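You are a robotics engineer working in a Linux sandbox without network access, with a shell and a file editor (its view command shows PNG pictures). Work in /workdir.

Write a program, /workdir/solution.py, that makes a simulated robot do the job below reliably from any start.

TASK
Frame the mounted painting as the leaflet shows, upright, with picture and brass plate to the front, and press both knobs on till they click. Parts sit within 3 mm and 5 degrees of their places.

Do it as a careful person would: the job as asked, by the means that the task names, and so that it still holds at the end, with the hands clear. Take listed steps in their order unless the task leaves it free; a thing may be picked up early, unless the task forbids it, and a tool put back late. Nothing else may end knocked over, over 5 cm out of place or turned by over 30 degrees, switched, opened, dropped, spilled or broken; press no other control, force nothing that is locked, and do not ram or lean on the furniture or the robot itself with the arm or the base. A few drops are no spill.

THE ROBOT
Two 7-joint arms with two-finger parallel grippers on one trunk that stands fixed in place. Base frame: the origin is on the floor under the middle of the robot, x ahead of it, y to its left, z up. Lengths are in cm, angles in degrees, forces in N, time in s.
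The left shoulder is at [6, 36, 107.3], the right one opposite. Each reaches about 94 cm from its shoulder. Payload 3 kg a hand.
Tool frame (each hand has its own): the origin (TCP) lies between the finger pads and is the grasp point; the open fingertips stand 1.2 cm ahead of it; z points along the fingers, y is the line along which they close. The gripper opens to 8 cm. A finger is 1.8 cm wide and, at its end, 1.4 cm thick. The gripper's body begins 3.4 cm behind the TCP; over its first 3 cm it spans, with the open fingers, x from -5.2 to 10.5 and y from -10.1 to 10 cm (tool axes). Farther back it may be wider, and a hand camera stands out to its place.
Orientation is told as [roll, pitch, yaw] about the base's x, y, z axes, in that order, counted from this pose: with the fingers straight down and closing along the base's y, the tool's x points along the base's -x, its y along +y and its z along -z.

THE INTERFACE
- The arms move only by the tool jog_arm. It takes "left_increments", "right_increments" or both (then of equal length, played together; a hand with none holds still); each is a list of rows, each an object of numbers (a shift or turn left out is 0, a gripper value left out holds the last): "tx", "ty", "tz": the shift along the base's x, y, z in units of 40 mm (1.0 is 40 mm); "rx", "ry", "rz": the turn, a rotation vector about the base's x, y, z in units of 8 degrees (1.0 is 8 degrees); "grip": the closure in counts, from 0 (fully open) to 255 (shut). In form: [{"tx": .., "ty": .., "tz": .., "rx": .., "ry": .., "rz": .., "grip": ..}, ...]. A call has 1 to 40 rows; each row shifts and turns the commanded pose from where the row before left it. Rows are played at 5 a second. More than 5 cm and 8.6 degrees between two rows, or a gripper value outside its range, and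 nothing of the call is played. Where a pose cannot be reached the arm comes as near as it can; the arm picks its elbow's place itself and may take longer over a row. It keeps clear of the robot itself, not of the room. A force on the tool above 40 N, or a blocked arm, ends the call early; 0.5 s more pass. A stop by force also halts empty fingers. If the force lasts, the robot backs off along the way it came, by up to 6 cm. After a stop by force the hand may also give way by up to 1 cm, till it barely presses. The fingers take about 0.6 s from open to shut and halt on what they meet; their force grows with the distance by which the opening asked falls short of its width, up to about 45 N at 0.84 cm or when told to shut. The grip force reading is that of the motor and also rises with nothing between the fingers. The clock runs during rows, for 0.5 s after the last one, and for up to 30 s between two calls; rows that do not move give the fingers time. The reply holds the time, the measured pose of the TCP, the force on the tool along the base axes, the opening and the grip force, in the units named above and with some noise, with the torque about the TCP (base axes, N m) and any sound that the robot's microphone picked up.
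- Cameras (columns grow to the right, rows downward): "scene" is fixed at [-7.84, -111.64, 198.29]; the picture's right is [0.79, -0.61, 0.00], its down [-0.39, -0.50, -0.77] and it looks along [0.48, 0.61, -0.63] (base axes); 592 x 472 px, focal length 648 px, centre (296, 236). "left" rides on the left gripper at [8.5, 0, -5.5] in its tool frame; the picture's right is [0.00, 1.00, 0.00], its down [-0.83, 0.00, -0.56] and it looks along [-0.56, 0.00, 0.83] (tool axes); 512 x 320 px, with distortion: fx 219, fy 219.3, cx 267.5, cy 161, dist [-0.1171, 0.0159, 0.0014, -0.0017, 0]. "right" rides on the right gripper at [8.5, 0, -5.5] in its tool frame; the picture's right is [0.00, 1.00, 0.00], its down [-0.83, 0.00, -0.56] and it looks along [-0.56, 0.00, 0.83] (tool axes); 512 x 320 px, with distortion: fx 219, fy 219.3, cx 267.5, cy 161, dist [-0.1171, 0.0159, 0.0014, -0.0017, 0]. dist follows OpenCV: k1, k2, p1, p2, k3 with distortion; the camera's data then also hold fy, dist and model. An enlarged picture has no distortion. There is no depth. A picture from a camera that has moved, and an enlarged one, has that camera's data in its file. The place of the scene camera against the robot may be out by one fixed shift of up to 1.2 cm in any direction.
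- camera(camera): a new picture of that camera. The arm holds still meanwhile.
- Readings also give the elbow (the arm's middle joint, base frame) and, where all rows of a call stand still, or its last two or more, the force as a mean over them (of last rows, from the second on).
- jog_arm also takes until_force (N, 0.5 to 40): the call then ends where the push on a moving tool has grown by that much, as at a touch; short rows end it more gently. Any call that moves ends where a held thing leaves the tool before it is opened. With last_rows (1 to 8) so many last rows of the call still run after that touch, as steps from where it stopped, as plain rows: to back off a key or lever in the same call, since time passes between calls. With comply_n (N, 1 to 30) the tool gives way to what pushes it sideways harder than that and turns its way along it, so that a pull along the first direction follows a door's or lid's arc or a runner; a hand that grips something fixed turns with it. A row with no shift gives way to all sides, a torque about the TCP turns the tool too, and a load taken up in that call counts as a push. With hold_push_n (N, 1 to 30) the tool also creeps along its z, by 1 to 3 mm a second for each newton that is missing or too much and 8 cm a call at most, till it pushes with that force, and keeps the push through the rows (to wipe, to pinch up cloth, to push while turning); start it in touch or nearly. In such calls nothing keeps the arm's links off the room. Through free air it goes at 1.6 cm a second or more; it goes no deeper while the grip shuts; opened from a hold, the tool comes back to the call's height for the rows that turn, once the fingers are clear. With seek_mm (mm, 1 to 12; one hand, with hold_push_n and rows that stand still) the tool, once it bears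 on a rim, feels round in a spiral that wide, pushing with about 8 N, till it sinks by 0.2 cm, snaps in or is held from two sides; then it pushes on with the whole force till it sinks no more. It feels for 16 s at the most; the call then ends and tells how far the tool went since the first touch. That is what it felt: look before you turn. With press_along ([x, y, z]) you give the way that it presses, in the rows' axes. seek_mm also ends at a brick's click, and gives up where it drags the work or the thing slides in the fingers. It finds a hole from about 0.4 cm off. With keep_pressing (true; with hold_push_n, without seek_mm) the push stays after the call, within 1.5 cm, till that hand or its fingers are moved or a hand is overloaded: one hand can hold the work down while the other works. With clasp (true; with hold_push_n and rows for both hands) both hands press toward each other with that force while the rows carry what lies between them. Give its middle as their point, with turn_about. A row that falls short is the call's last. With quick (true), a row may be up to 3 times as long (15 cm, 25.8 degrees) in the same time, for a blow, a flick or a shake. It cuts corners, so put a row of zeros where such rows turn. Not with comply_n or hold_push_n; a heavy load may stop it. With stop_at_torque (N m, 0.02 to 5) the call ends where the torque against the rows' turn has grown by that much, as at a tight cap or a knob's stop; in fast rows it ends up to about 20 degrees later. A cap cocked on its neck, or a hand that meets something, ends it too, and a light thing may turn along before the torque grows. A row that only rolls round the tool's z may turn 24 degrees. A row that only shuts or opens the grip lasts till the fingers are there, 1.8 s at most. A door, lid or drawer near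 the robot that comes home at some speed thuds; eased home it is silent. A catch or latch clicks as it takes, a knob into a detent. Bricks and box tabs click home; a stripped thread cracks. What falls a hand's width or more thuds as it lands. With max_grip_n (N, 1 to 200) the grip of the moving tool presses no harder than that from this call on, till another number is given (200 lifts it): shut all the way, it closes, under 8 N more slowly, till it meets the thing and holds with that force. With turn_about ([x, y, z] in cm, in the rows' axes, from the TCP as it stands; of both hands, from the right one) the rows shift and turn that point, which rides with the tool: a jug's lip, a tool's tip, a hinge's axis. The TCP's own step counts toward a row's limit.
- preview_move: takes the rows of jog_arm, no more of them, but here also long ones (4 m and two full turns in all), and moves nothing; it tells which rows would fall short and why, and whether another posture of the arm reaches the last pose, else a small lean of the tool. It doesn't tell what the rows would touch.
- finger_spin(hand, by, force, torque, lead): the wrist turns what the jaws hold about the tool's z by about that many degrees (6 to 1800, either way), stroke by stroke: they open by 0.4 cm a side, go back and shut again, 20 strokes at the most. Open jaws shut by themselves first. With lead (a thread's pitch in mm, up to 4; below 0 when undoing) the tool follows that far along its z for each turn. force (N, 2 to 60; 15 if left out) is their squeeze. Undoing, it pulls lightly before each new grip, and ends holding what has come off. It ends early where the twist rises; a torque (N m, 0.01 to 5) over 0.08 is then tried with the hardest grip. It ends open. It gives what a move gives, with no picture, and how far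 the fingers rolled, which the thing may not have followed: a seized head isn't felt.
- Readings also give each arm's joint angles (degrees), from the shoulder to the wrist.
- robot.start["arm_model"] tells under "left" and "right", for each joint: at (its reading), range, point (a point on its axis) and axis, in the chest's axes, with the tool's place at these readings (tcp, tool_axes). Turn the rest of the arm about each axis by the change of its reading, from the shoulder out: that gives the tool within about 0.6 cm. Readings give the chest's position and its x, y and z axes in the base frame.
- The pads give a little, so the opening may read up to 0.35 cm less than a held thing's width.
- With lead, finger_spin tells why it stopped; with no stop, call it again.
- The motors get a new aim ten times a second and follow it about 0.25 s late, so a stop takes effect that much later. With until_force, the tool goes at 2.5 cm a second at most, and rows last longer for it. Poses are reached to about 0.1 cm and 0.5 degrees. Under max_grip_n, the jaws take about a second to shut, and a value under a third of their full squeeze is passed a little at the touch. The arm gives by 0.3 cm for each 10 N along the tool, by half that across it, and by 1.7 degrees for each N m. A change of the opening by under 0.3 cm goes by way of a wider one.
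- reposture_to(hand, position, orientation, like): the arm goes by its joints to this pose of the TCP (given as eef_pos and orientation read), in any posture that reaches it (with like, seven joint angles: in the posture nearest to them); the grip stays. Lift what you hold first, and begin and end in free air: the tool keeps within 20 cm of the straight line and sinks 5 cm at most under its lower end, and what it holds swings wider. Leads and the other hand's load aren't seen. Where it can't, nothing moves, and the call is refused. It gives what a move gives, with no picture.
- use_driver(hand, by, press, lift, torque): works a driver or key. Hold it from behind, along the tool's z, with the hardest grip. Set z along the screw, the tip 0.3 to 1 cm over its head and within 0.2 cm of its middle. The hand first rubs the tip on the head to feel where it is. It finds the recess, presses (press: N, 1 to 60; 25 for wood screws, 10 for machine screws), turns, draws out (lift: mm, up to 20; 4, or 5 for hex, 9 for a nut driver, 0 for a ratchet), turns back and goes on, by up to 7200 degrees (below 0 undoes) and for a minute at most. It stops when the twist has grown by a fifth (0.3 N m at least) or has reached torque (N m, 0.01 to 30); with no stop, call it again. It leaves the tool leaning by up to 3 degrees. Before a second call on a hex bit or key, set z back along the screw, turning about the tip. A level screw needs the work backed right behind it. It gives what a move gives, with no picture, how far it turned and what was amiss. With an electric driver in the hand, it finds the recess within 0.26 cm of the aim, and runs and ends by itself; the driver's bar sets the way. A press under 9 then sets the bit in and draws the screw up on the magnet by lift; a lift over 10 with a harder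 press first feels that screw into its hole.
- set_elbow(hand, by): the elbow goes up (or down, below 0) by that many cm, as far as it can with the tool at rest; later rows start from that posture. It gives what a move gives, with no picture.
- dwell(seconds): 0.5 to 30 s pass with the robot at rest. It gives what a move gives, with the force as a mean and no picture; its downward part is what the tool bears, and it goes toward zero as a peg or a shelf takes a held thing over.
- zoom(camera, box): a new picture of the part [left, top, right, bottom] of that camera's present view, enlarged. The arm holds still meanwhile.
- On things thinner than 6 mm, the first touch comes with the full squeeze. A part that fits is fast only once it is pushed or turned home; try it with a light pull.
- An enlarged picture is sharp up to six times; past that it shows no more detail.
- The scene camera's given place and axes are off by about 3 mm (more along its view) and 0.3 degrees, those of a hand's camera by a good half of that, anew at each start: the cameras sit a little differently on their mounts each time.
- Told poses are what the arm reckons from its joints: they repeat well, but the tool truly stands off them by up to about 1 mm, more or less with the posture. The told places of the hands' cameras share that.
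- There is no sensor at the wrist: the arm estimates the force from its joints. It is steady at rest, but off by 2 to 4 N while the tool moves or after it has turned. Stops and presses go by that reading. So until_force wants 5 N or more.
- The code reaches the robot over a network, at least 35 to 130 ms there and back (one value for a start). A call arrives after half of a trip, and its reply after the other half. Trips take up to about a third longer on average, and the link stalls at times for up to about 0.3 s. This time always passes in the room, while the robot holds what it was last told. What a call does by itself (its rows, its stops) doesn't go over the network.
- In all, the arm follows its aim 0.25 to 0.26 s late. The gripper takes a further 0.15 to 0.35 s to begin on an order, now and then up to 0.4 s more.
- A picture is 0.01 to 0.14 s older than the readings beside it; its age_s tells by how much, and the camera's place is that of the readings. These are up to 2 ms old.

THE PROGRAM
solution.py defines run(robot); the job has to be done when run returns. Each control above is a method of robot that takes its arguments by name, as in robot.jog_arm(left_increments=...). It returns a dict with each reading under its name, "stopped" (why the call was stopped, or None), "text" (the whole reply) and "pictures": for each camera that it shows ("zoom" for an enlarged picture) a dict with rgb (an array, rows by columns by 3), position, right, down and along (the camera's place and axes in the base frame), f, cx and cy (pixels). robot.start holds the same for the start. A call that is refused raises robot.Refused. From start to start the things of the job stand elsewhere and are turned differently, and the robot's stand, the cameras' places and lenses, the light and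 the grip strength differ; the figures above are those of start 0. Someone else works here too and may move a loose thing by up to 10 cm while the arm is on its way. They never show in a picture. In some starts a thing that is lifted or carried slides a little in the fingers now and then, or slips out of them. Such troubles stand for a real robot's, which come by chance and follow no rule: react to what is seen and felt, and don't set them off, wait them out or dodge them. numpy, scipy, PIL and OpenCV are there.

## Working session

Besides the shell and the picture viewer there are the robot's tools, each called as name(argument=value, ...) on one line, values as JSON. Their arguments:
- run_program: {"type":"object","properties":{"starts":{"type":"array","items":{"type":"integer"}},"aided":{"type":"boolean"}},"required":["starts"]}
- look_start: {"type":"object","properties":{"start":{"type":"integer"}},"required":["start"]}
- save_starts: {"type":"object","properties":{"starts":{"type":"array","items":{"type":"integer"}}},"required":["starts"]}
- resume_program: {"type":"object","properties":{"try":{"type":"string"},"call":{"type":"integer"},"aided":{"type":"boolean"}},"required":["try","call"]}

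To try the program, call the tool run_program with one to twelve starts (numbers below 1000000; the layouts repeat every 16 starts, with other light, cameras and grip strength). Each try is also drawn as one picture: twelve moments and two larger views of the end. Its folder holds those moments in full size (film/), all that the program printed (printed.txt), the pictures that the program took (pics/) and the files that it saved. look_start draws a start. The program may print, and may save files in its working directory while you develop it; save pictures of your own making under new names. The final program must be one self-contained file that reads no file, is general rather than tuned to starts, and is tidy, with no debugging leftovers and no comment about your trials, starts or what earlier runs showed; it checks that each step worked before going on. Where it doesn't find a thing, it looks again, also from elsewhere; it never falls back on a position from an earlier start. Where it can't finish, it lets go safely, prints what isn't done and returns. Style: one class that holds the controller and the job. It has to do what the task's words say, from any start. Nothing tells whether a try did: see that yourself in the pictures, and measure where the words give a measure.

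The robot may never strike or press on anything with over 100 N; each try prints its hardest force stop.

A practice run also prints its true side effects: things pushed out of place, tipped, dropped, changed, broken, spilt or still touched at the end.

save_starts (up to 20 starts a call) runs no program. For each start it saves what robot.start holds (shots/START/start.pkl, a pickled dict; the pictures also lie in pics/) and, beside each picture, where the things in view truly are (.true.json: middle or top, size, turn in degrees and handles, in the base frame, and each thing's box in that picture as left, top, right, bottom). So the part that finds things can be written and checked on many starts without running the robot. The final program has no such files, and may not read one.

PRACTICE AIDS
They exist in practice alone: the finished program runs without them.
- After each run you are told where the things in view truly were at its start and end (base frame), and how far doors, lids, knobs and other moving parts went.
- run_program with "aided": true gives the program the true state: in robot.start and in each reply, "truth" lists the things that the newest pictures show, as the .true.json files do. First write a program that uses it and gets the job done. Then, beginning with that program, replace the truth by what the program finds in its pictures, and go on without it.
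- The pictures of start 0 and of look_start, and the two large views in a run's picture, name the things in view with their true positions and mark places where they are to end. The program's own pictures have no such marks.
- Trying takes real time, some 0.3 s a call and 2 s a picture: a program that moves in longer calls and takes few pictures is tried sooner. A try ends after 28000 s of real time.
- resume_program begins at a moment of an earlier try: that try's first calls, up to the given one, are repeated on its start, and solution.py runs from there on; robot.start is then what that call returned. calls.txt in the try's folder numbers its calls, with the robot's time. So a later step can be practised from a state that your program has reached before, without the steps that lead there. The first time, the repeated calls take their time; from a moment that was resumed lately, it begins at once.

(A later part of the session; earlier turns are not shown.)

```bash
cd /workdir/dev; sed -n 400,640p geo.py
```

```text
CELL = 0.25


def project(view, points):
    local = (points - view.pose[:3, 3]) @ view.pose[:3, :3]
    return local[..., :2] / np.maximum(local[..., 2:], 0.1) * view.focal + view.centre


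def in_picture(view, pixels, border=0):
    return ((pixels > border) & (pixels < np.array(view.rgb.shape[1::-1]) - 1 - border)).all(-1)


def sample(image, pixels):
    flat = pixels.reshape(-1, pixels.shape[-2], 2).astype(np.float32)
    values = cv2.remap(image, flat, None, cv2.INTER_LINEAR, borderMode=cv2.BORDER_REPLICATE)
    return values.reshape(pixels.shape[:-1] + image.shape[2:])


def hidden(eye, points, boxes, grow=0.0):
    """Which of the points lie behind one of the boxes as seen from the eye."""
    if not boxes or not len(points):
        return np.zeros(len(points), bool)
    poses, halves = stacked(boxes)
    halves = (halves + grow)[:, None]
    start = np.einsum("bki,bk->bi", poses[:, :3, :3], eye - poses[:, :3, 3])[:, None]
    ray = (points - eye) @ poses[:, :3, :3]
    ray[np.abs(ray) < 1e-9] = 1e-9
    a, b = (-halves - start) / ray, (halves - start) / ray
    enter, leave = np.minimum(a, b).max(-1), np.maximum(a, b).min(-1)
    return ((enter < leave) & (enter > 0) & (enter < 1)).any(0)


def edge_points(view, group, others, spacing=7.0):
    """Points on the visible edges of a group of parts, with the edges' directions and numbers."""
    eye = view.pose[:3, 3]
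    ends, seen = [], []
    for part in group:
        edges = SHAPES[part.kind].edges
        sight = unit(apply(inverse(part.pose), eye) - (edges[:, :3] + edges[:, 3:6]) / 2)
        first, second = (sight * edges[:, 6:9]).sum(1), (sight * edges[:, 9:12]).sum(1)
        shown = (first * second <= 0) | ((edges[:, 12] > 0) & (np.minimum(first, second) > 0.12))
        edge_on = part.holder and part.kind in GROOVE_X and np.abs(sight[:, 0]).max() < 0.3
        seen.append(shown & (not edge_on))
        ends.append(apply(part.pose, edges[:, :6].reshape(-1, 2, 3)))
    ends = np.concatenate(ends)[np.concatenate(seen)]
    length = np.linalg.norm(np.diff(project(view, ends), axis=1)[:, 0], axis=1)
    counts = np.where(length > 1.5, np.clip(length / spacing, 1, 120), 0).astype(int)
    number = np.repeat(np.arange(len(ends)), counts)
    share = (np.arange(len(number)) - (np.cumsum(counts) - counts)[number] + 0.5) / counts[number]
    along = (ends[:, 1] - ends[:, 0])[number]
    points = ends[number, 0] + share[:, None] * along
    keep = in_picture(view, project(view, points), 4) & ((points - eye) @ view.pose[:3, 2] > 3)
    solid = [p for p in group + others if p.kind != "pane"]
    keep[keep] = ~(hidden(eye, points[keep], boxes_of([p for p in solid if p.kind != "knob"]), -0.04)
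                   | hidden(eye, points[keep], view.robot, 0.15))
    return points[keep], unit(along[keep]), number[keep]


def edge_normals(view, points, directions):
    pixels = project(view, points)
    tangent = unit(project(view, points + 0.01 * directions) - pixels + 1e-9)
    return pixels, tangent[..., ::-1] * [-1, 1]


def edge_offsets(view, pixels, normals, number, reach):
    """How far along its normal the likeliest picture edge lies from each pixel, and its strength."""
    steps = np.arange(-reach - 2, reach + 2.1, 0.5)
    line = pixels[:, None] + steps[:, None] * normals[:, None]
    beside = 2 * (normals[:, ::-1] * [-1, 1])[:, None]
    profile = sum(sample(view.lab, line + k * beside) for k in (-1, 0, 1)) / 3
    slope = np.linalg.norm(profile[:, 2:] - profile[:, :-2], axis=-1)
    same = (number[1:] == number[:-1])[:, None]
    pooled = slope.copy()
    pooled[1:] += 0.5 * np.where(same, slope[:-1], slope[1:])
    pooled[:-1] += 0.5 * np.where(same, slope[1:], slope[:-1])
    pooled[[0, -1]] += 0.5 * slope[[0, -1]]
    before, here, after = pooled[:, :-2] / 2, pooled[:, 1:-1] / 2, pooled[:, 2:] / 2
    steps = steps[2:-2]
    merit = np.where((here > before) & (here >= after), here / (here + 3), 0) * np.exp(-0.7 * (steps / reach) ** 2)
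    rows, best = np.arange(len(merit)), merit.argmax(1)
    before, here, after = before[rows, best], here[rows, best], after[rows, best]
    offsets = steps[best] + 0.25 * np.clip((after - before) / np.maximum(2 * here - before - after, 1e-6), -1, 1)
    return offsets, np.where(merit[rows, best] > 0, here, 0)


def edge_field(view, blur):
    """The picture's edges as a blurred field of doubled gradient angles."""
    dx, dy = (cv2.Sobel(view.lab, cv2.CV_32F, k, 1 - k) / 8 for k in (1, 0))
    xx, yy, xy = (dx * dx).sum(-1), (dy * dy).sum(-1), (dx * dy).sum(-1)
    return cv2.GaussianBlur(np.dstack([xx - yy, 2 * xy]) / (xx + yy + 2.5)[..., None], (0, 0), blur)


def move_group(group, motion):
    for part in group:
        part.pose = squared(motion @ part.pose)


def edge_weights(number):
    """Weights for the points of numbered edges, so that the long edges don't outvote the short ones."""
    return np.maximum(1, np.bincount(number)[number] / 5) ** -0.6


def likely_motions(views, group, others, motions, grain, count=1):
    """Some of the motions, well apart, that lay the group's edges best on the pictures' edges."""
    scores = np.zeros(len(motions))
    for view in views:
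        points, directions, number = edge_points(view, group, others, 10.0)
        if len(points) < 5:
            continue
        field = edge_field(view, max(1.0, grain * view.focal / np.median(np.linalg.norm(points - view.pose[:3, 3], axis=1))))
        spins = motions[:, :3, :3].transpose(0, 2, 1)
        pixels, normals = edge_normals(view, points @ spins + motions[:, None, :3, 3], directions @ spins)
        doubled = np.stack([normals[..., 0] ** 2 - normals[..., 1] ** 2, 2 * normals[..., 0] * normals[..., 1]], -1)
        scores += ((sample(field, pixels) * doubled).sum(-1) * in_picture(view, pixels)) @ edge_weights(number)
    corners = corners_of(boxes_of(group)[:1]) @ motions[:, :3, :3].transpose(0, 2, 1) + motions[:, None, :3, 3]
    best = []
    for _ in range(count):
        best.append(scores.argmax())
        scores[np.linalg.norm(corners - corners[best[-1]], axis=-1).max(1) < 0.55] = -np.inf
    return list(motions[best])


def plane_motions(frame, reach, step, swing, swing_step):
    """Shifts along a frame's x and y with turns about its z, as motions in the base frame."""
    offsets = np.arange(-reach, reach + 1e-6, step)
    shifts = np.array([shift(x, y) for x in offsets for y in offsets])
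    turns = np.array([turn(Z, a) for a in np.arange(-swing, swing + 1e-6, swing_step)])
    return frame @ (shifts[:, None] @ turns).reshape(-1, 4, 4) @ inverse(frame)


def small_motion(vector):
    return shift(vector[:3]) @ turn(vector[3:6], np.degrees(1))


def fit(views, bodies, others, view_slack=0.0, reaches=(9, 6, 4, 3, 2.5, 2.5)):
    """Lays the edges of rigid groups of parts on the pictures' edges by least squares.

    A body is (group, frame, slack): how far the group may shift along and turn about the
    frame's axes. view_slack tells how far each picture's camera may shift and turn. Returns,
    for each body, the share of its edge points that lie on an edge, and their number.
    """
    slack = [body[2] for body in bodies] + [np.full(6, s) for s in np.broadcast_to(view_slack, len(views))]
    slack = [np.r_[values[:3], np.radians(values[3:])] for values in slack]
    stiffness = 1 / np.maximum(np.concatenate(slack), 1e-6) ** 2
    total = np.zeros(len(stiffness))
    everything = [part for body in bodies for part in body[0]] + others
    for reach in reaches:
        rows, misses, weights, tallies = [], [], [], np.zeros((len(bodies), 3))
        for (v, view), (b, (group, frame, _)) in itertools.product(enumerate(views, len(bodies)), enumerate(bodies)):
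            rest = [part for part in everything if not any(part is member for member in group)]
            points, directions, number = edge_points(view, group, rest)
            if len(points) < 2:
                continue
            pixels, normals = edge_normals(view, points, directions)
            offsets, strength = edge_offsets(view, pixels, normals, number, reach)
            local = apply(inverse(view.pose), points)
            scale = view.focal / local[:, 2:]
            outward = ((pixels - view.centre) * normals).sum(1, keepdims=True)
            slope = np.c_[normals * scale, -outward / local[:, 2:]]
            in_frame = slope @ view.pose[:3, :3].T @ frame[:3, :3]
            row = np.zeros((len(points), len(total)))
            row[:, 6 * b:6 * b + 6] = np.c_[in_frame, np.cross(apply(inverse(frame), points), in_frame)]
            row[:, 6 * v:6 * v + 6] = np.c_[-slope, -np.cross(local, slope)]
            variance = (0.3 ** 2 + (0.02 * scale[:, 0]) ** 2) * np.maximum(1, np.bincount(number)[number] / 5)
            rows.append(row)
            misses.append(offsets)
            weights.append(np.clip(strength - 0.7, 0, 2.5) / 2.5 / variance)
            on_edge = (strength > 1.0) & (np.abs(offsets) < np.maximum(1.5, 0.04 * scale[:, 0]))
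            tallies[b] += edge_weights(number) @ on_edge, edge_weights(number).sum(), len(points)
        if not rows:
            break
        rows, misses, weights = np.concatenate(rows), np.concatenate(misses), np.concatenate(weights)
        step = np.zeros(len(total))
        for width in (1.0, 0.5, 0.35, 0.3):
            weight = weights / (1 + ((misses - rows @ step) / (width * reach)) ** 2) ** 2
            step = np.linalg.solve(rows.T @ (rows * weight[:, None]) + np.diag(stiffness),
                                   rows.T @ (misses * weight) - stiffness * total)
        total += step
        for b, (group, frame, _) in enumerate(bodies):
            move_group(group, frame @ small_motion(step[6 * b:6 * b + 6]) @ inverse(frame))
        for v, view in enumerate(views, len(bodies)):
            view.pose = view.pose @ small_motion(step[6 * v:6 * v + 6])
    return [(found / max(weight, 1), int(count)) for found, weight, count in tallies]


def make_view(camera, picture, pose, robot_boxes):
    return develop(SimpleNamespace(camera=camera, rgb=np.asarray(picture["rgb"]), pose=pose, robot=robot_boxes,
                                   focal=picture["f"], centre=np.array([picture["cx"], picture["cy"]]) - 0.5))


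def develop(view):
    smooth = cv2.GaussianBlur(view.rgb.astype(np.float32) / 255, (0, 0), 0.8)
    view.lab = cv2.cvtColor(smooth, cv2.COLOR_RGB2Lab) * np.float32([0.8, 1, 1])
    view.tint = np.log((smooth[..., 1:2] + 0.04) / (smooth[..., ::2] + 0.04))
    return view


def look_up(view, image, points):
    """The image's values where the points show, and which of the points are in the picture."""
    pixels = project(view, points)
    column, row = (np.clip(pixels[..., k].round(), 0, image.shape[1 - k] - 1).astype(int) for k in (0, 1))
    return image[row, column], in_picture(view, pixels) & ((points - view.pose[:3, 3]) @ view.pose[:3, 2] > 1)


def lattice(middle, half, step):
    """Evenly spread points in a box."""
    axes = [np.linspace(-h, h, 2 * int(h / step) + 1) if h >= step else [0.0] for h in half]
    return apply(middle, np.stack(np.meshgrid(*axes, indexing="ij"), -1))


def footprint(plan, covered, size, yaws, ring=1.0):
    """How well, and where, a rectangle best fits a covered patch of a plan of the table."""
    centre, found = plan[len(plan) // 2, plan.shape[1] // 2], []
    inner, outer = (tuple(2 * int(s / CELL / 2) + 1 for s in size[::-1] + grow) for grow in (-0.2, 2 * ring + 0.5))
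    share = np.prod(inner) / np.prod(outer)
    reach = np.linalg.norm(plan[0, 0] - centre)
    square = lattice(np.eye(4), (reach, reach, 0), CELL)[:, :, 0, :2].astype(np.float32)
    for yaw in yaws:
        spots = square @ turn(Z, yaw)[:2, :2].T.astype(np.float32) + np.float32(centre[:2])
        turned = sample(covered, (spots - np.float32(plan[0, 0, :2]))[..., ::-1] / CELL)
        inside = cv2.blur(turned, inner)
        score = 3 * inside - 2 - (cv2.blur(turned, outer) - share * inside) / (1 - share)
        best = np.unravel_index(score.argmax(), score.shape)
        found.append((float(score[best]), placed(*spots[best], 0, yaw)))
    return max(found, key=lambda entry: entry[0])
```

```bash
cd /workdir/dev; sed -n 990,1410p ctl.py
```

```text
        if part.kind in GROOVE_X:
            part.block = min(self.all_of("block"), key=lambda block: distance(block.pose, part.pose)[0])
        self.refind(part, [self.photo(hand, corners_of(boxes_of([part])), 3.5)], 2.5)
        if len(self.unknown) > known:
            raise RuntimeError("something lies where nothing was")

    def set_down(self, part, plan, leeway):
        """Lowers a held part onto the table, or a sheet into its slot, unless something is seen or felt there."""
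        hand, goal = part.holder, plan.route[0]
        self.travel(hand, plan.angles[-1])
        taken = self.hand_boxes(hand, part.width + 1.6)
        clutter = [patch for patch in self.clutter([self.photo(hand)]) if box_clearance([goal], taken, [patch])[0] < 0.1]
        for aside in () if clutter else (0, 0.15, -0.15, 0.3, -0.3) if part.kind in GROOVE_X else (0,):
            if not self.glide(hand, shift(0, 0, 2.5) @ goal @ shift(0, aside, 0), step=0.5, until_force=9)["stopped"]:
                self.nudge(hand, -2.6 * Z, step=0.3, until_force=6)
            if self.tool(hand)[2, 3] < goal[2, 3] + leeway:
                return True
        self.unknown += clutter or moved(goal @ part.in_hand, SHAPES[part.kind].boxes)
        self.glide(hand, plan.route[-1])
        return False

    def lay_down(self, part):
        """Lowers a held part where it is till it rests on something, and lets it go."""
        hand = part.holder
        height = corners_of(boxes_of([part]))[:, 2].min() - self.table_high[2]
        self.nudge(hand, -(height + 0.5) * Z, step=0.5, until_force=6)
        self.let_go(hand)

    def workplace(self):
        """Where the plinth is to stand: in reach of both hands and clear of the sheets."""
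        height = self.plinth.pose[2, 3]
        places = [placed(x, y, height) for x in (62, 63, 64, 65) for y in range(-16, 2)]
        stands = boxes_of(self.all_of("block", "leaflet", *GROOVE_X))
        room = [box_clearance([between(self.plinth.pose, place, s) for s in np.linspace(0.3, 1, 8)],
                              SHAPES["plinth"].boxes, stands).min() for place in places]
        cost = [abs(p[0, 3] - 64) * 0.3 + abs(p[1, 3] + 6) * 0.3 + 2 * max(0, 2 - r) for p, r in zip(places, room)]
        return places[int(np.argmin(cost))]

    def place_plinth(self):
        """Clears the way, and slides the plinth to where both hands reach it."""
        plinth, place = self.plinth, self.site
        way = [b for s in np.linspace(0, 1, 9) for b in moved(between(plinth.pose, place, s), SHAPES["plinth"].boxes)]
        frame, gone = self.frame_room(), self.frame + self.all_of(*GROOVE_X)
        for part in [part for part in self.all_of("rail") + self.all_of("post") + self.all_of("knob") if part.seat is None]:
            grasps = self.free_grasps(part) if part.kind == "post" else dict.fromkeys(HANDS, seating_grasps(part.kind))
            if (box_clearance([part.pose], SHAPES[part.kind].boxes, way)[0] < 0.8
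                    or not self.pick_plan(part, grasps, way[-1:] if part.kind == "post" else frame, gone)):
                self.park(part, way)
        tips = [(placed(x, 0, 0, yaw), abs(x) / 3) for x in (0, -1.5) for yaw in (0, 180)]
        for _ in range(4):
            if np.greater(distance(plinth.pose, place), (1.8, 5)).any() and not any(
                    self.drag(plinth, stage, tips) if len(self.frame) == 1 else self.slide_frame(stage, self.frame)
                    for stage in [between(plinth.pose, place, share) for share in (1, 0.6, 0.3)]):
                raise RuntimeError("no hand can slide the plinth")
        plinth.home = True

    def freeing_places(self, part, group, moves):
        """The places of a group's first member, reached by one of the moves, from which a hand can take the part."""
        start, middle = group[0].pose, middle_of(group[0])
        boxes, others = moved(inverse(start), boxes_of(group)), boxes_of(self.but(group)) + self.unknown
        for x, y, yaw in sorted(moves, key=lambda move: abs(move[0]) + abs(move[1]) + abs(move[2]) / 6):
            place = shift(x, y) @ about(middle, turn(Z, yaw)) @ start
            room = box_clearance([between(start, place, share) for share in np.linspace(0, 1, 12)], boxes, others)
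            if room.min() > min(room[0] - 0.3, 0.8) and self.brink(corners_of(moved(place, boxes))).min() > 0:
                move_group(group, place @ inverse(start))
                found = self.carrying_plans(part, [])
                move_group(group, start @ inverse(place))
                if found:
                    yield place

    def work_free(self, part):
        """Drags a post or the rail out of a tight place, or slides the frame away from a part; tells whether it did."""
        if part.kind in BARS and not is_propped(part):
            along, top = length_of(part), corners_of(boxes_of([part]))[:, 2].max()
            back = inverse(part.pose) @ placed(*middle_of(part)[:2], top, np.degrees(np.arctan2(-along[0], along[1])))
            tips = [(back @ placed(0, y, 0, yaw), abs(y) / 4) for y in (0, 3, -3) for yaw in (0, 180)]
            places = self.freeing_places(part, [part], itertools.product(range(-12, 13, 4), range(-16, 17, 4), [0]))
            if any(self.drag(part, place, tips) for place in itertools.islice(places, 4)):
                return True
        if len(self.frame) == 1 or not self.pick_plan(part, self.free_grasps(part), ignore=self.frame):
            return False
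        group = self.frame + [part] * bool(middle_of(part)[2] > self.plinth.pose[2, 3])
        places = self.freeing_places(part, group, itertools.product((-3, 1, 5), range(-20, 21, 5), (0, 90, -90)))
        return any(self.slide_frame(place, group) for place in places)

    def slide_frame(self, place, group):
        """Takes the frame from above and slides it to a place; tells whether a hand could do that."""
        way = [between(self.plinth.pose, place, share) @ inverse(self.plinth.pose) for share in np.linspace(1, 0, 7)]
        holds = [(bar, grasp, penalty) for bar in self.frame if bar.kind in BARS for grasp, penalty in seating_grasps(bar.kind)]
        routes = [[way[0] @ bar.pose @ grasp @ shift(0, 0, -5)] + [motion @ bar.pose @ grasp for motion in way]
                  + [bar.pose @ grasp @ shift(0, 0, -5)] for bar, grasp, _ in holds]
        found = [plan for hand in HANDS for plan in self.plans(
            hand, routes, self.hand_boxes(hand, 6), self.obstacles(hand, group, other_arm=False), [hold[2] for hold in holds])
            if all(box_clearance([motion], boxes_of(group), self.whole_arm(hand, angles, 6))[0] > 0.3
                   for motion, angles in zip(way, plan.angles[1:]))]
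        if not found:
            return False
        plan = min(found, key=lambda plan: plan.cost)
        hand, (bar, grasp, _) = plan.hand, holds[plan.index]
        self.rest(OTHER[hand])
        self.set_opening(hand, 6)
        self.travel(hand, plan.angles[-1])
        held = not self.glide(hand, plan.route[-2], step=0.5, until_force=7)["stopped"] and self.close_on(hand, bar, grasp)
        if held:
            start, self.plinth.home = self.tool(hand), False
            self.glide(hand, *plan.route[-3:0:-1], step=0.6)
            move_group(group, slid(self.plinth.pose, self.tool(hand) @ inverse(start)) @ inverse(self.plinth.pose))
        self.let_go(hand, 6 - self.opening(hand))
        self.examine(self.plinth)
        if not held:
            raise RuntimeError("the fingers missed the frame")
        return True

    def drag(self, part, place, tips):
        """Slides a flat part to a place under two fingertips; tells whether a hand could do that.

        tips: frames on the part's top for the fingers, each with a penalty.
        """
        presses, penalty = [], []
        for (tip, cost), lean in itertools.product(tips, (0, 12, -12, 24, -24, 36, -36)):
            press = tip @ turn(Y, lean) @ DOWN
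            lowest = corners_of(moved(inverse(tip) @ press, finger_boxes(8)))[:, 2].min()
            presses.append(tip @ shift(0, 0, -lowest) @ inverse(tip) @ press)
            penalty.append(cost + abs(lean) / 50)
        way = [between(part.pose, place, share) for share in np.linspace(0, 1, 5)]
        routes = [[shift(0, 0, 6) @ place @ press] + [pose @ press for pose in way[::-1]]
                  + [shift(0, 0, 7) @ part.pose @ press] for press in presses]
        found = [plan for hand in HANDS for plan in self.plans(
            hand, routes, self.hand_boxes(hand, 8), self.obstacles(hand, [part], other_arm=False), penalty, 0.1)]
        if not found:
            return False
        plan = min(found, key=lambda plan: plan.cost)
        hand, press = plan.hand, presses[plan.index]
        self.rest(OTHER[hand])
        self.set_opening(hand, 8)
        self.travel(hand, plan.angles[-1])
        self.refind(part, [self.photo(hand)])
        self.glide(hand, shift(0, 0, 7) @ part.pose @ press)
        blocked = self.glide(hand, shift(0, 0, 1) @ part.pose @ press, step=0.5, until_force=9)["stopped"]
        if blocked or not self.still_there(part, hand) \
                or not self.nudge(hand, -1.8 * Z, step=0.25, until_force=6)["stopped"]:
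            self.nudge(hand, 6 * Z)
            raise RuntimeError(f"the fingers missed the {part.kind}")
        self.nudge(hand, (0, 0, 0), hold=4, hold_push_n=12, press_along=[0, 0, -1])
        start, touch = part.pose, inverse(part.pose) @ self.tool(hand)
        self.glide(hand, *[between(start, place, share) @ touch for share in (0.25, 0.5, 0.75, 1)], step=0.7,
                   hold_push_n=12, press_along=[0, 0, -1])
        part.pose = slid(start, self.tool(hand) @ inverse(start @ touch))
        self.nudge(hand, 7 * Z)
        self.refind(part, [self.photo(hand)], 2.5)
        return True

    # ------------------------------------------------------------ putting together

    def seats(self, part):
        """The places still open for a part, as poses in the plinth's axes."""
        if part.kind in GROOVE_X:
            return [shift(GROOVE_X[part.kind], 0, 0)]
        if part.kind == "rail":
            return [placed(0, 0, POST_HEIGHT, yaw) for yaw in (0, 180)]
        taken = [other.seat[1, 3] for other in self.all_of(part.kind) if other.seat is not None]
        sides = [y for y in (SOCKET_Y, -SOCKET_Y) if y not in taken]
        if part.kind == "post":
            return [placed(0, y, 0, 180 * (y > 0)) for y in sides]
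        return [placed(0, y, POST_HEIGHT + RAIL_HEIGHT, yaw) for y in sides for yaw in range(0, 360, 30)]

    @staticmethod
    def stroke(part, grasp):
        """Heights over its seat at which a part begins to go in, and at which the hand lets it go."""
        if part.kind not in GROOVE_X:
            return {"post": TENON, "rail": DOWEL, "knob": DOWEL - RAIL_HEIGHT}[part.kind], 0.0
        fingertips = corners_of(moved(grasp, finger_boxes(1.5)))[:, 2].min()
        return POST_HEIGHT, max(0.0, SHEET_HEIGHT + 0.35 - fingertips)

    def seating_plans(self, part, hand, grasps):
        """How a hand that holds the part with one of the grasps could put it in its place."""
        options, routes = [], []
        for (grasp, penalty), seat in itertools.product(grasps, self.seats(part)):
            entry, release = self.stroke(part, grasp)
            tool = seat @ grasp
            if abs(tool[int(part.kind == "knob"), 1]) > 0.8 and tool[2, 2] < -0.85 and release < 4.8:
                askew = abs(tool[:3, 1] @ (-1, -0.27 * SIDE[hand], 0)) * (part.kind == "knob")
                options.append((grasp, seat, penalty + 3 * askew))
                heights = (release, (release + entry) / 2, entry + 3 + SAG * (part.kind in GROOVE_X))
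                routes.append([self.plinth.pose @ shift(0, 0, height) @ tool for height in heights])
        carried = self.hand_boxes(hand, grasp_width(part.kind, grasps[0][0]) + 1.2, loaded=False)
        found = self.plans(hand, routes, carried, self.obstacles(hand, [part], other_arm=False),
                           [option[2] for option in options], margin=0.05)
        for plan in found:
            plan.grasp, plan.seat, _ = options[plan.index]
        return found

    def fetch(self, part):
        """Gets a part into a hand that can seat it, and returns that hand's plan."""
        kind = part.kind
        proper = {hand: [(plan.grasp, plan.cost) for plan in self.seating_plans(part, hand, seating_grasps(kind))]
                  for hand in HANDS}
        for _ in range(4):
            if part.holder is None:
                passing = leaving_room(kind, side_grasps(kind), seating_grasps(kind)) if part.pose[2, 2] < 0.7 else []
                plan = self.make_way(part, {
                    hand: proper[hand] + leaving_room(kind, passing, proper[OTHER[hand]])
                    + [(grasp, penalty + 5) for grasp, penalty in passing] for hand in HANDS})
                if plan:
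                    self.pick(part, plan)
                else:
                    self.park(part, boxes_of([part]) if part.pose[2, 2] > 0.7 else [])
        for _ in range(4 if part.holder else 0):
            held = [(inverse(part.in_hand), 0.0)]
            found = self.seating_plans(part, part.holder, held)
            if found:
                return found[0]
            grasps = leaving_room(kind, proper[OTHER[part.holder]], held)
            if not grasps:
                grasps = leaving_room(kind, side_grasps(kind), held)
                grasps = leaving_room(kind, grasps, proper[part.holder]) or grasps
            self.hand_over(part, grasps or side_grasps(kind))
        raise RuntimeError(f"no hand can bring the {kind} to its place")

    def sight(self, part, seat, reach=2.7):
        """Measures a part that hangs over its place together with the frame; returns both cameras' views."""
        hand, entry = part.holder, self.stroke(part, inverse(part.in_hand))[0]
        width, tall = {"post": 3.5, "knob": 2.5}.get(part.kind, 8.5), part.kind not in ("rail", "knob")
        place = self.plinth.pose @ shift(seat[:3, 3] + Z * (entry if part.kind != "post" else 0))
        views = [self.photo(OTHER[hand], apply(place, corners_of([box((-1.6, -width, -4), (1.6, width, 5 + 4 * tall))]))),
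                 self.photo(hand, apply(place, corners_of([box((-3, -width, -2), (3, width, 4))])))]
        top = [self.photo(OTHER[hand], apply(part.pose, corners_of([box((-1, -width, 10), (1, width, 20))])))] if tall else []
        if not self.inspect_load(part, views + top, reach):
            raise RuntimeError(f"the {part.kind} can't be made out in the {hand} hand")
        tool, before = self.tool(hand), placed(*self.plinth.pose[:3, 3], yaw_of(self.plinth.pose))
        move_group(self.frame, before @ inverse(self.plinth.pose))
        matches = self.measure(views, [([part], tool, BETWEEN_PADS), (self.frame, before, STANDING)], (ARM_SLACK, 0))
        part.in_hand = squared(inverse(tool) @ part.pose)
        if matches[1][0] < 0.4:
            move_group(self.frame, before @ inverse(self.plinth.pose))
            raise RuntimeError("the frame is not where it was")
        return views

    def wedged(self, views, limit=0.33):
        """Whether the pictures show a post pushed aside, as it is by a sheet that has missed its groove."""
        posts = self.all_of("post")
        upright = [post.pose for post in posts]
        self.measure(views, [([post], post.pose, IN_SOCKET) for post in posts], reaches=(14, 10, 6, 4, 3))
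        leans = [apply(inverse(pose) @ post.pose, POST_HEIGHT * Z)[1] for pose, post in zip(upright, posts)]
        for pose, post in zip(upright, posts):
            post.pose = pose
        return min(leans) < -limit

    def present(self, part):
        """Holds a part over its place in view of the other hand's camera; returns that place."""
        for _ in range(3):
            plan = self.fetch(part)
            hand, helper, width = plan.hand, OTHER[plan.hand], 2 if part.kind in ("post", "knob") else 7
            self.rest(helper)
            self.travel(hand, plan.angles[-1])
            place = self.plinth.pose @ shift(plan.seat[:3, 3] + Z * self.stroke(part, plan.grasp)[0])
            swept = [(middle, half + 1) for angles in plan.angles for middle, half in self.whole_arm(hand, angles, 2)]
            toward, top = place[:3, :3] @ (-1, 0.2 * SIDE[helper], 0.6), 7
            if part.kind == "knob":
                gap = self.tool(hand)[:3, 0]
                toward, top = gap * np.sign(gap @ (-1, 0.5 * SIDE[helper], 0)) + 0.3 * Z, 4
            points = corners_of([box((-1, -width, -2), (1, width, top))])
            if part.kind in GROOVE_X:
                points = np.r_[points, rectangle(0, width, 0, SHEET_HEIGHT + 1)[1:3], rectangle(0, width, 0, -4)[1:3]]
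            self.look_at(helper, apply(place, points), toward, 26, 16, [part] + self.frame, swept)
            self.sight(part, plan.seat)
            if distance(inverse(part.in_hand), plan.grasp)[1] < 6:
                return plan.seat
        raise RuntimeError(f"the {part.kind} keeps turning in the fingers")

    def height_over(self, part, seat):
        return (inverse(self.plinth.pose @ seat) @ part.pose)[2, 3]

    def over(self, part, seat, height, aside=(0.0, 0.0), tilt=0.0):
        """The tool's pose that holds a part at a height over its entry; a tilt lifts one of a sheet's corners."""
        entry = self.stroke(part, inverse(part.in_hand))[0]
        tilting = about(seat[:3, 3] + np.sign(tilt) * SHEET_WIDTH / 2 * Y, turn(X, -tilt))
        return self.plinth.pose @ shift(*aside, entry + height) @ tilting @ seat @ inverse(part.in_hand)

    def depth(self, part, seat):
        """How far the highest corner of a part's foot has gone in."""
        middle, half = SHAPES[part.kind].boxes[0]
        foot = apply(inverse(self.plinth.pose @ seat) @ part.pose, rectangle(*half[:2], 0, 0))
        return self.stroke(part, inverse(part.in_hand))[0] - foot[:, 2].max()

    def close_in(self, part, seat):
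        """Brings a part just over its entry and measures it there."""
        hand = part.holder
        for _ in range(3):
            if self.depth(part, seat) < -1.5:
                self.glide(hand, self.over(part, seat, -self.depth(part, seat)), step=1.0)
            if self.glide(hand, self.over(part, seat, 0.7), step=0.5, hold=1, until_force=8)["stopped"]:
                self.nudge(hand, 3 * Z)
                self.sight(part, seat)
                continue
            self.sight(part, seat)
            if abs(self.depth(part, seat) + 0.7) < 0.4:
                return
            self.nudge(hand, Z)
        raise RuntimeError(f"the {part.kind} can't be brought over its place")

    def try_entry(self, part, seat, aside):
        """Lowers a part a little way into its place, and tells whether it went in.

        A sheet goes in with one corner, slides to the floor of that groove, and is then set straight.
        """
        hand, is_sheet = part.holder, part.kind in GROOVE_X
        side = SIDE[hand] * is_sheet
        tip = np.array([0, side * SHEET_WIDTH / 2, -TENON * (part.kind == "post")])
        self.settle(hand, self.over(part, seat, 0.6, aside - (0, 0.25 * side), 3.5 * side), apply(part.in_hand, tip))
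        lowest = self.depth(part, seat) + SHEET_WIDTH * np.sin(np.radians(3.5)) * is_sheet
        stopped = self.nudge(hand, (lowest - (0.5 if is_sheet else 0.65)) * Z, step=0.1, until_force=6)["stopped"]
        if is_sheet and not stopped:
            way = ((-0.5, 0.17, 3.5), (-0.5, 0.17, 0), (-0.9, 0.1, 0))
            stopped = self.glide(hand, *[self.over(part, seat, height, (aside[0], y * side), tilt * side)
                                         for height, y, tilt in way], step=0.2, until_force=8)["stopped"]
        if part.kind not in ("post", "knob") and self.depth(part, seat) > 0.3 and self.wedged(self.sight(part, seat, 0.3)):
            return False
        return self.depth(part, seat) > (0.45 if stopped else 0.3)

    def start_in(self, part, seat):
        """Feels for the entry in a widening spiral, looking again in between."""
        compact = part.kind in ("post", "knob")
        for k in range(16 if compact else 8):
            if k % 4 == 0 or not compact:
                self.close_in(part, seat)
            if self.try_entry(part, seat, 0.045 * np.sqrt(k) * np.array([np.cos(2.4 * k), np.sin(2.4 * k)])):
                return
            self.nudge(part.holder, (0.8 if compact else 2.0) * Z)
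        raise RuntimeError(f"the {part.kind} won't go in")

    def push_home(self, part, seat):
        """Lowers a sheet as far as the fingers can go with it; presses any other part into its place."""
        hand, force = part.holder, PUSH.get(part.kind)
        if force:
            self.nudge(hand, -(self.height_over(part, seat) + 0.5 + 0.03 * force) * Z, step=0.15, until_force=force)
            return
        for _ in range(4):
            entry, release = self.stroke(part, inverse(part.in_hand))
            way = [self.over(part, seat, height) for height in (-self.depth(part, seat), release - entry)]
            self.glide(hand, *way, step=0.5, until_force=9)
            if self.wedged([self.photo(OTHER[hand], corners_of(boxes_of(self.all_of("post"))))], 0.55):
                break
            if self.height_over(part, seat) < release + 1.0:
                return
            self.nudge(hand, 0.3 * Z)
            self.sight(part, seat, 0.3)
            if self.depth(part, seat) < 0.1:
                break
        raise RuntimeError(f"the {part.kind} jams in its grooves")

    def install(self, part):
        """Fetches a part, lines it up over its place, lowers it home and checks that it sits there."""
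        seat = self.present(part)
        hand, self.clicked = part.holder, False
        try:
            self.start_in(part, seat)
            self.push_home(part, seat)
        except RuntimeError:
            if part.holder:
                self.nudge(hand, max(self.depth(part, seat) + 3, 0) * Z, step=0.8)
            if part.holder or self.depth(part, seat) < 0.3:
                raise
        self.let_go(hand, 1.2)
        self.variety = 0.0
        part.seat, self.parts = seat, self.but([part]) + [part]
        self.confirm(part, hand)

    def confirm(self, part, hand):
        """Makes sure that a part is in its seat, pressing it down if it isn't home yet."""
        quality, height = self.check_seat(part, HANDS)
        if quality < 0.6:
            self.rest(hand)
            self.look_at(OTHER[hand], corners_of(boxes_of([part])), (-0.7, 0.5 * SIDE[OTHER[hand]], 1), 26, 20, self.frame)
            quality, height = self.check_seat(part, [OTHER[hand]])
        if quality < 0.6:
            self.parts = self.but([part])
            raise RuntimeError(f"the {part.kind} is not in its place")
        part.pose = self.plinth.pose @ shift(0, 0, height) @ part.seat
        part.home = height < 0.25 and (self.clicked or part.kind != "knob")
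        if not part.home:
            self.press(part)

    def check_seat(self, part, hands):
        """How well the cameras, from where they are, show a part over its seat, and how high it stands there."""
        part.pose = self.plinth.pose @ part.seat
        views = [self.photo(hand, corners_of(boxes_of([part])), 3.0) for hand in hands]
        self.measure(views, [([other for other in self.frame if other is not part], self.plinth.pose, STANDING)], ARM_SLACK)
        part.pose = self.plinth.pose @ part.seat
        lifts = np.array([shift(0, 0, z) for z in np.arange(0, self.stroke(part, np.eye(4))[0], 0.1)])
        return self.best_fit(part, views, lifts, part.pose, SEATED, 3), self.height_over(part, part.seat)

    def press(self, part):
        """Presses with shut fingers on the top of a part that stands in its seat but isn't home."""
        top = corners_of(SHAPES[part.kind].boxes)[:, 2].max()
        presses = [self.plinth.pose @ shift(part.seat[:3, 3]) @ top_grasp(top + 1.2, yaw) for yaw in range(0, 360, 90)]
        height = max(self.height_over(part, part.seat), 4.8 * (part.kind in GROOVE_X))
        routes = [[shift(0, 0, z) @ press for z in (0.3, height + 3)] for press in presses]
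        found = [plan for hand in HANDS for plan in self.plans(
            hand, routes, self.hand_boxes(hand, 0), self.obstacles(hand, [part], other_arm=False), margin=0.05)]
        if not found:
            raise RuntimeError(f"no hand can press on the {part.kind}")
        plan = min(found, key=lambda plan: plan.cost)
        hand, force = plan.hand, PUSH.get(part.kind, 10) + 4
        self.rest(OTHER[hand])
        self.set_opening(hand, 0)
        self.travel(hand, plan.angles[-1])
        self.clicked = False
        self.nudge(hand, -(height + 3.5 + 0.03 * force) * Z, step=0.2, until_force=force)
        self.nudge(hand, Z)
        self.nudge(hand, -1.6 * Z, step=0.15, until_force=6)
        height = self.tool(hand)[2, 3] - presses[plan.index][2, 3]
        self.nudge(hand, 4 * Z)
        part.pose, part.home = self.plinth.pose @ shift(0, 0, max(height, 0)) @ part.seat, height < 0.3
        if not part.home:
            raise RuntimeError(f"the {part.kind} won't go home")

    def undone(self):
        """The parts that are not home yet, in the leaflet's order."""
        return [kind for kind in ORDER for _ in range(KIT.get(kind, 1) - sum(part.home for part in self.all_of(kind)))]
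```

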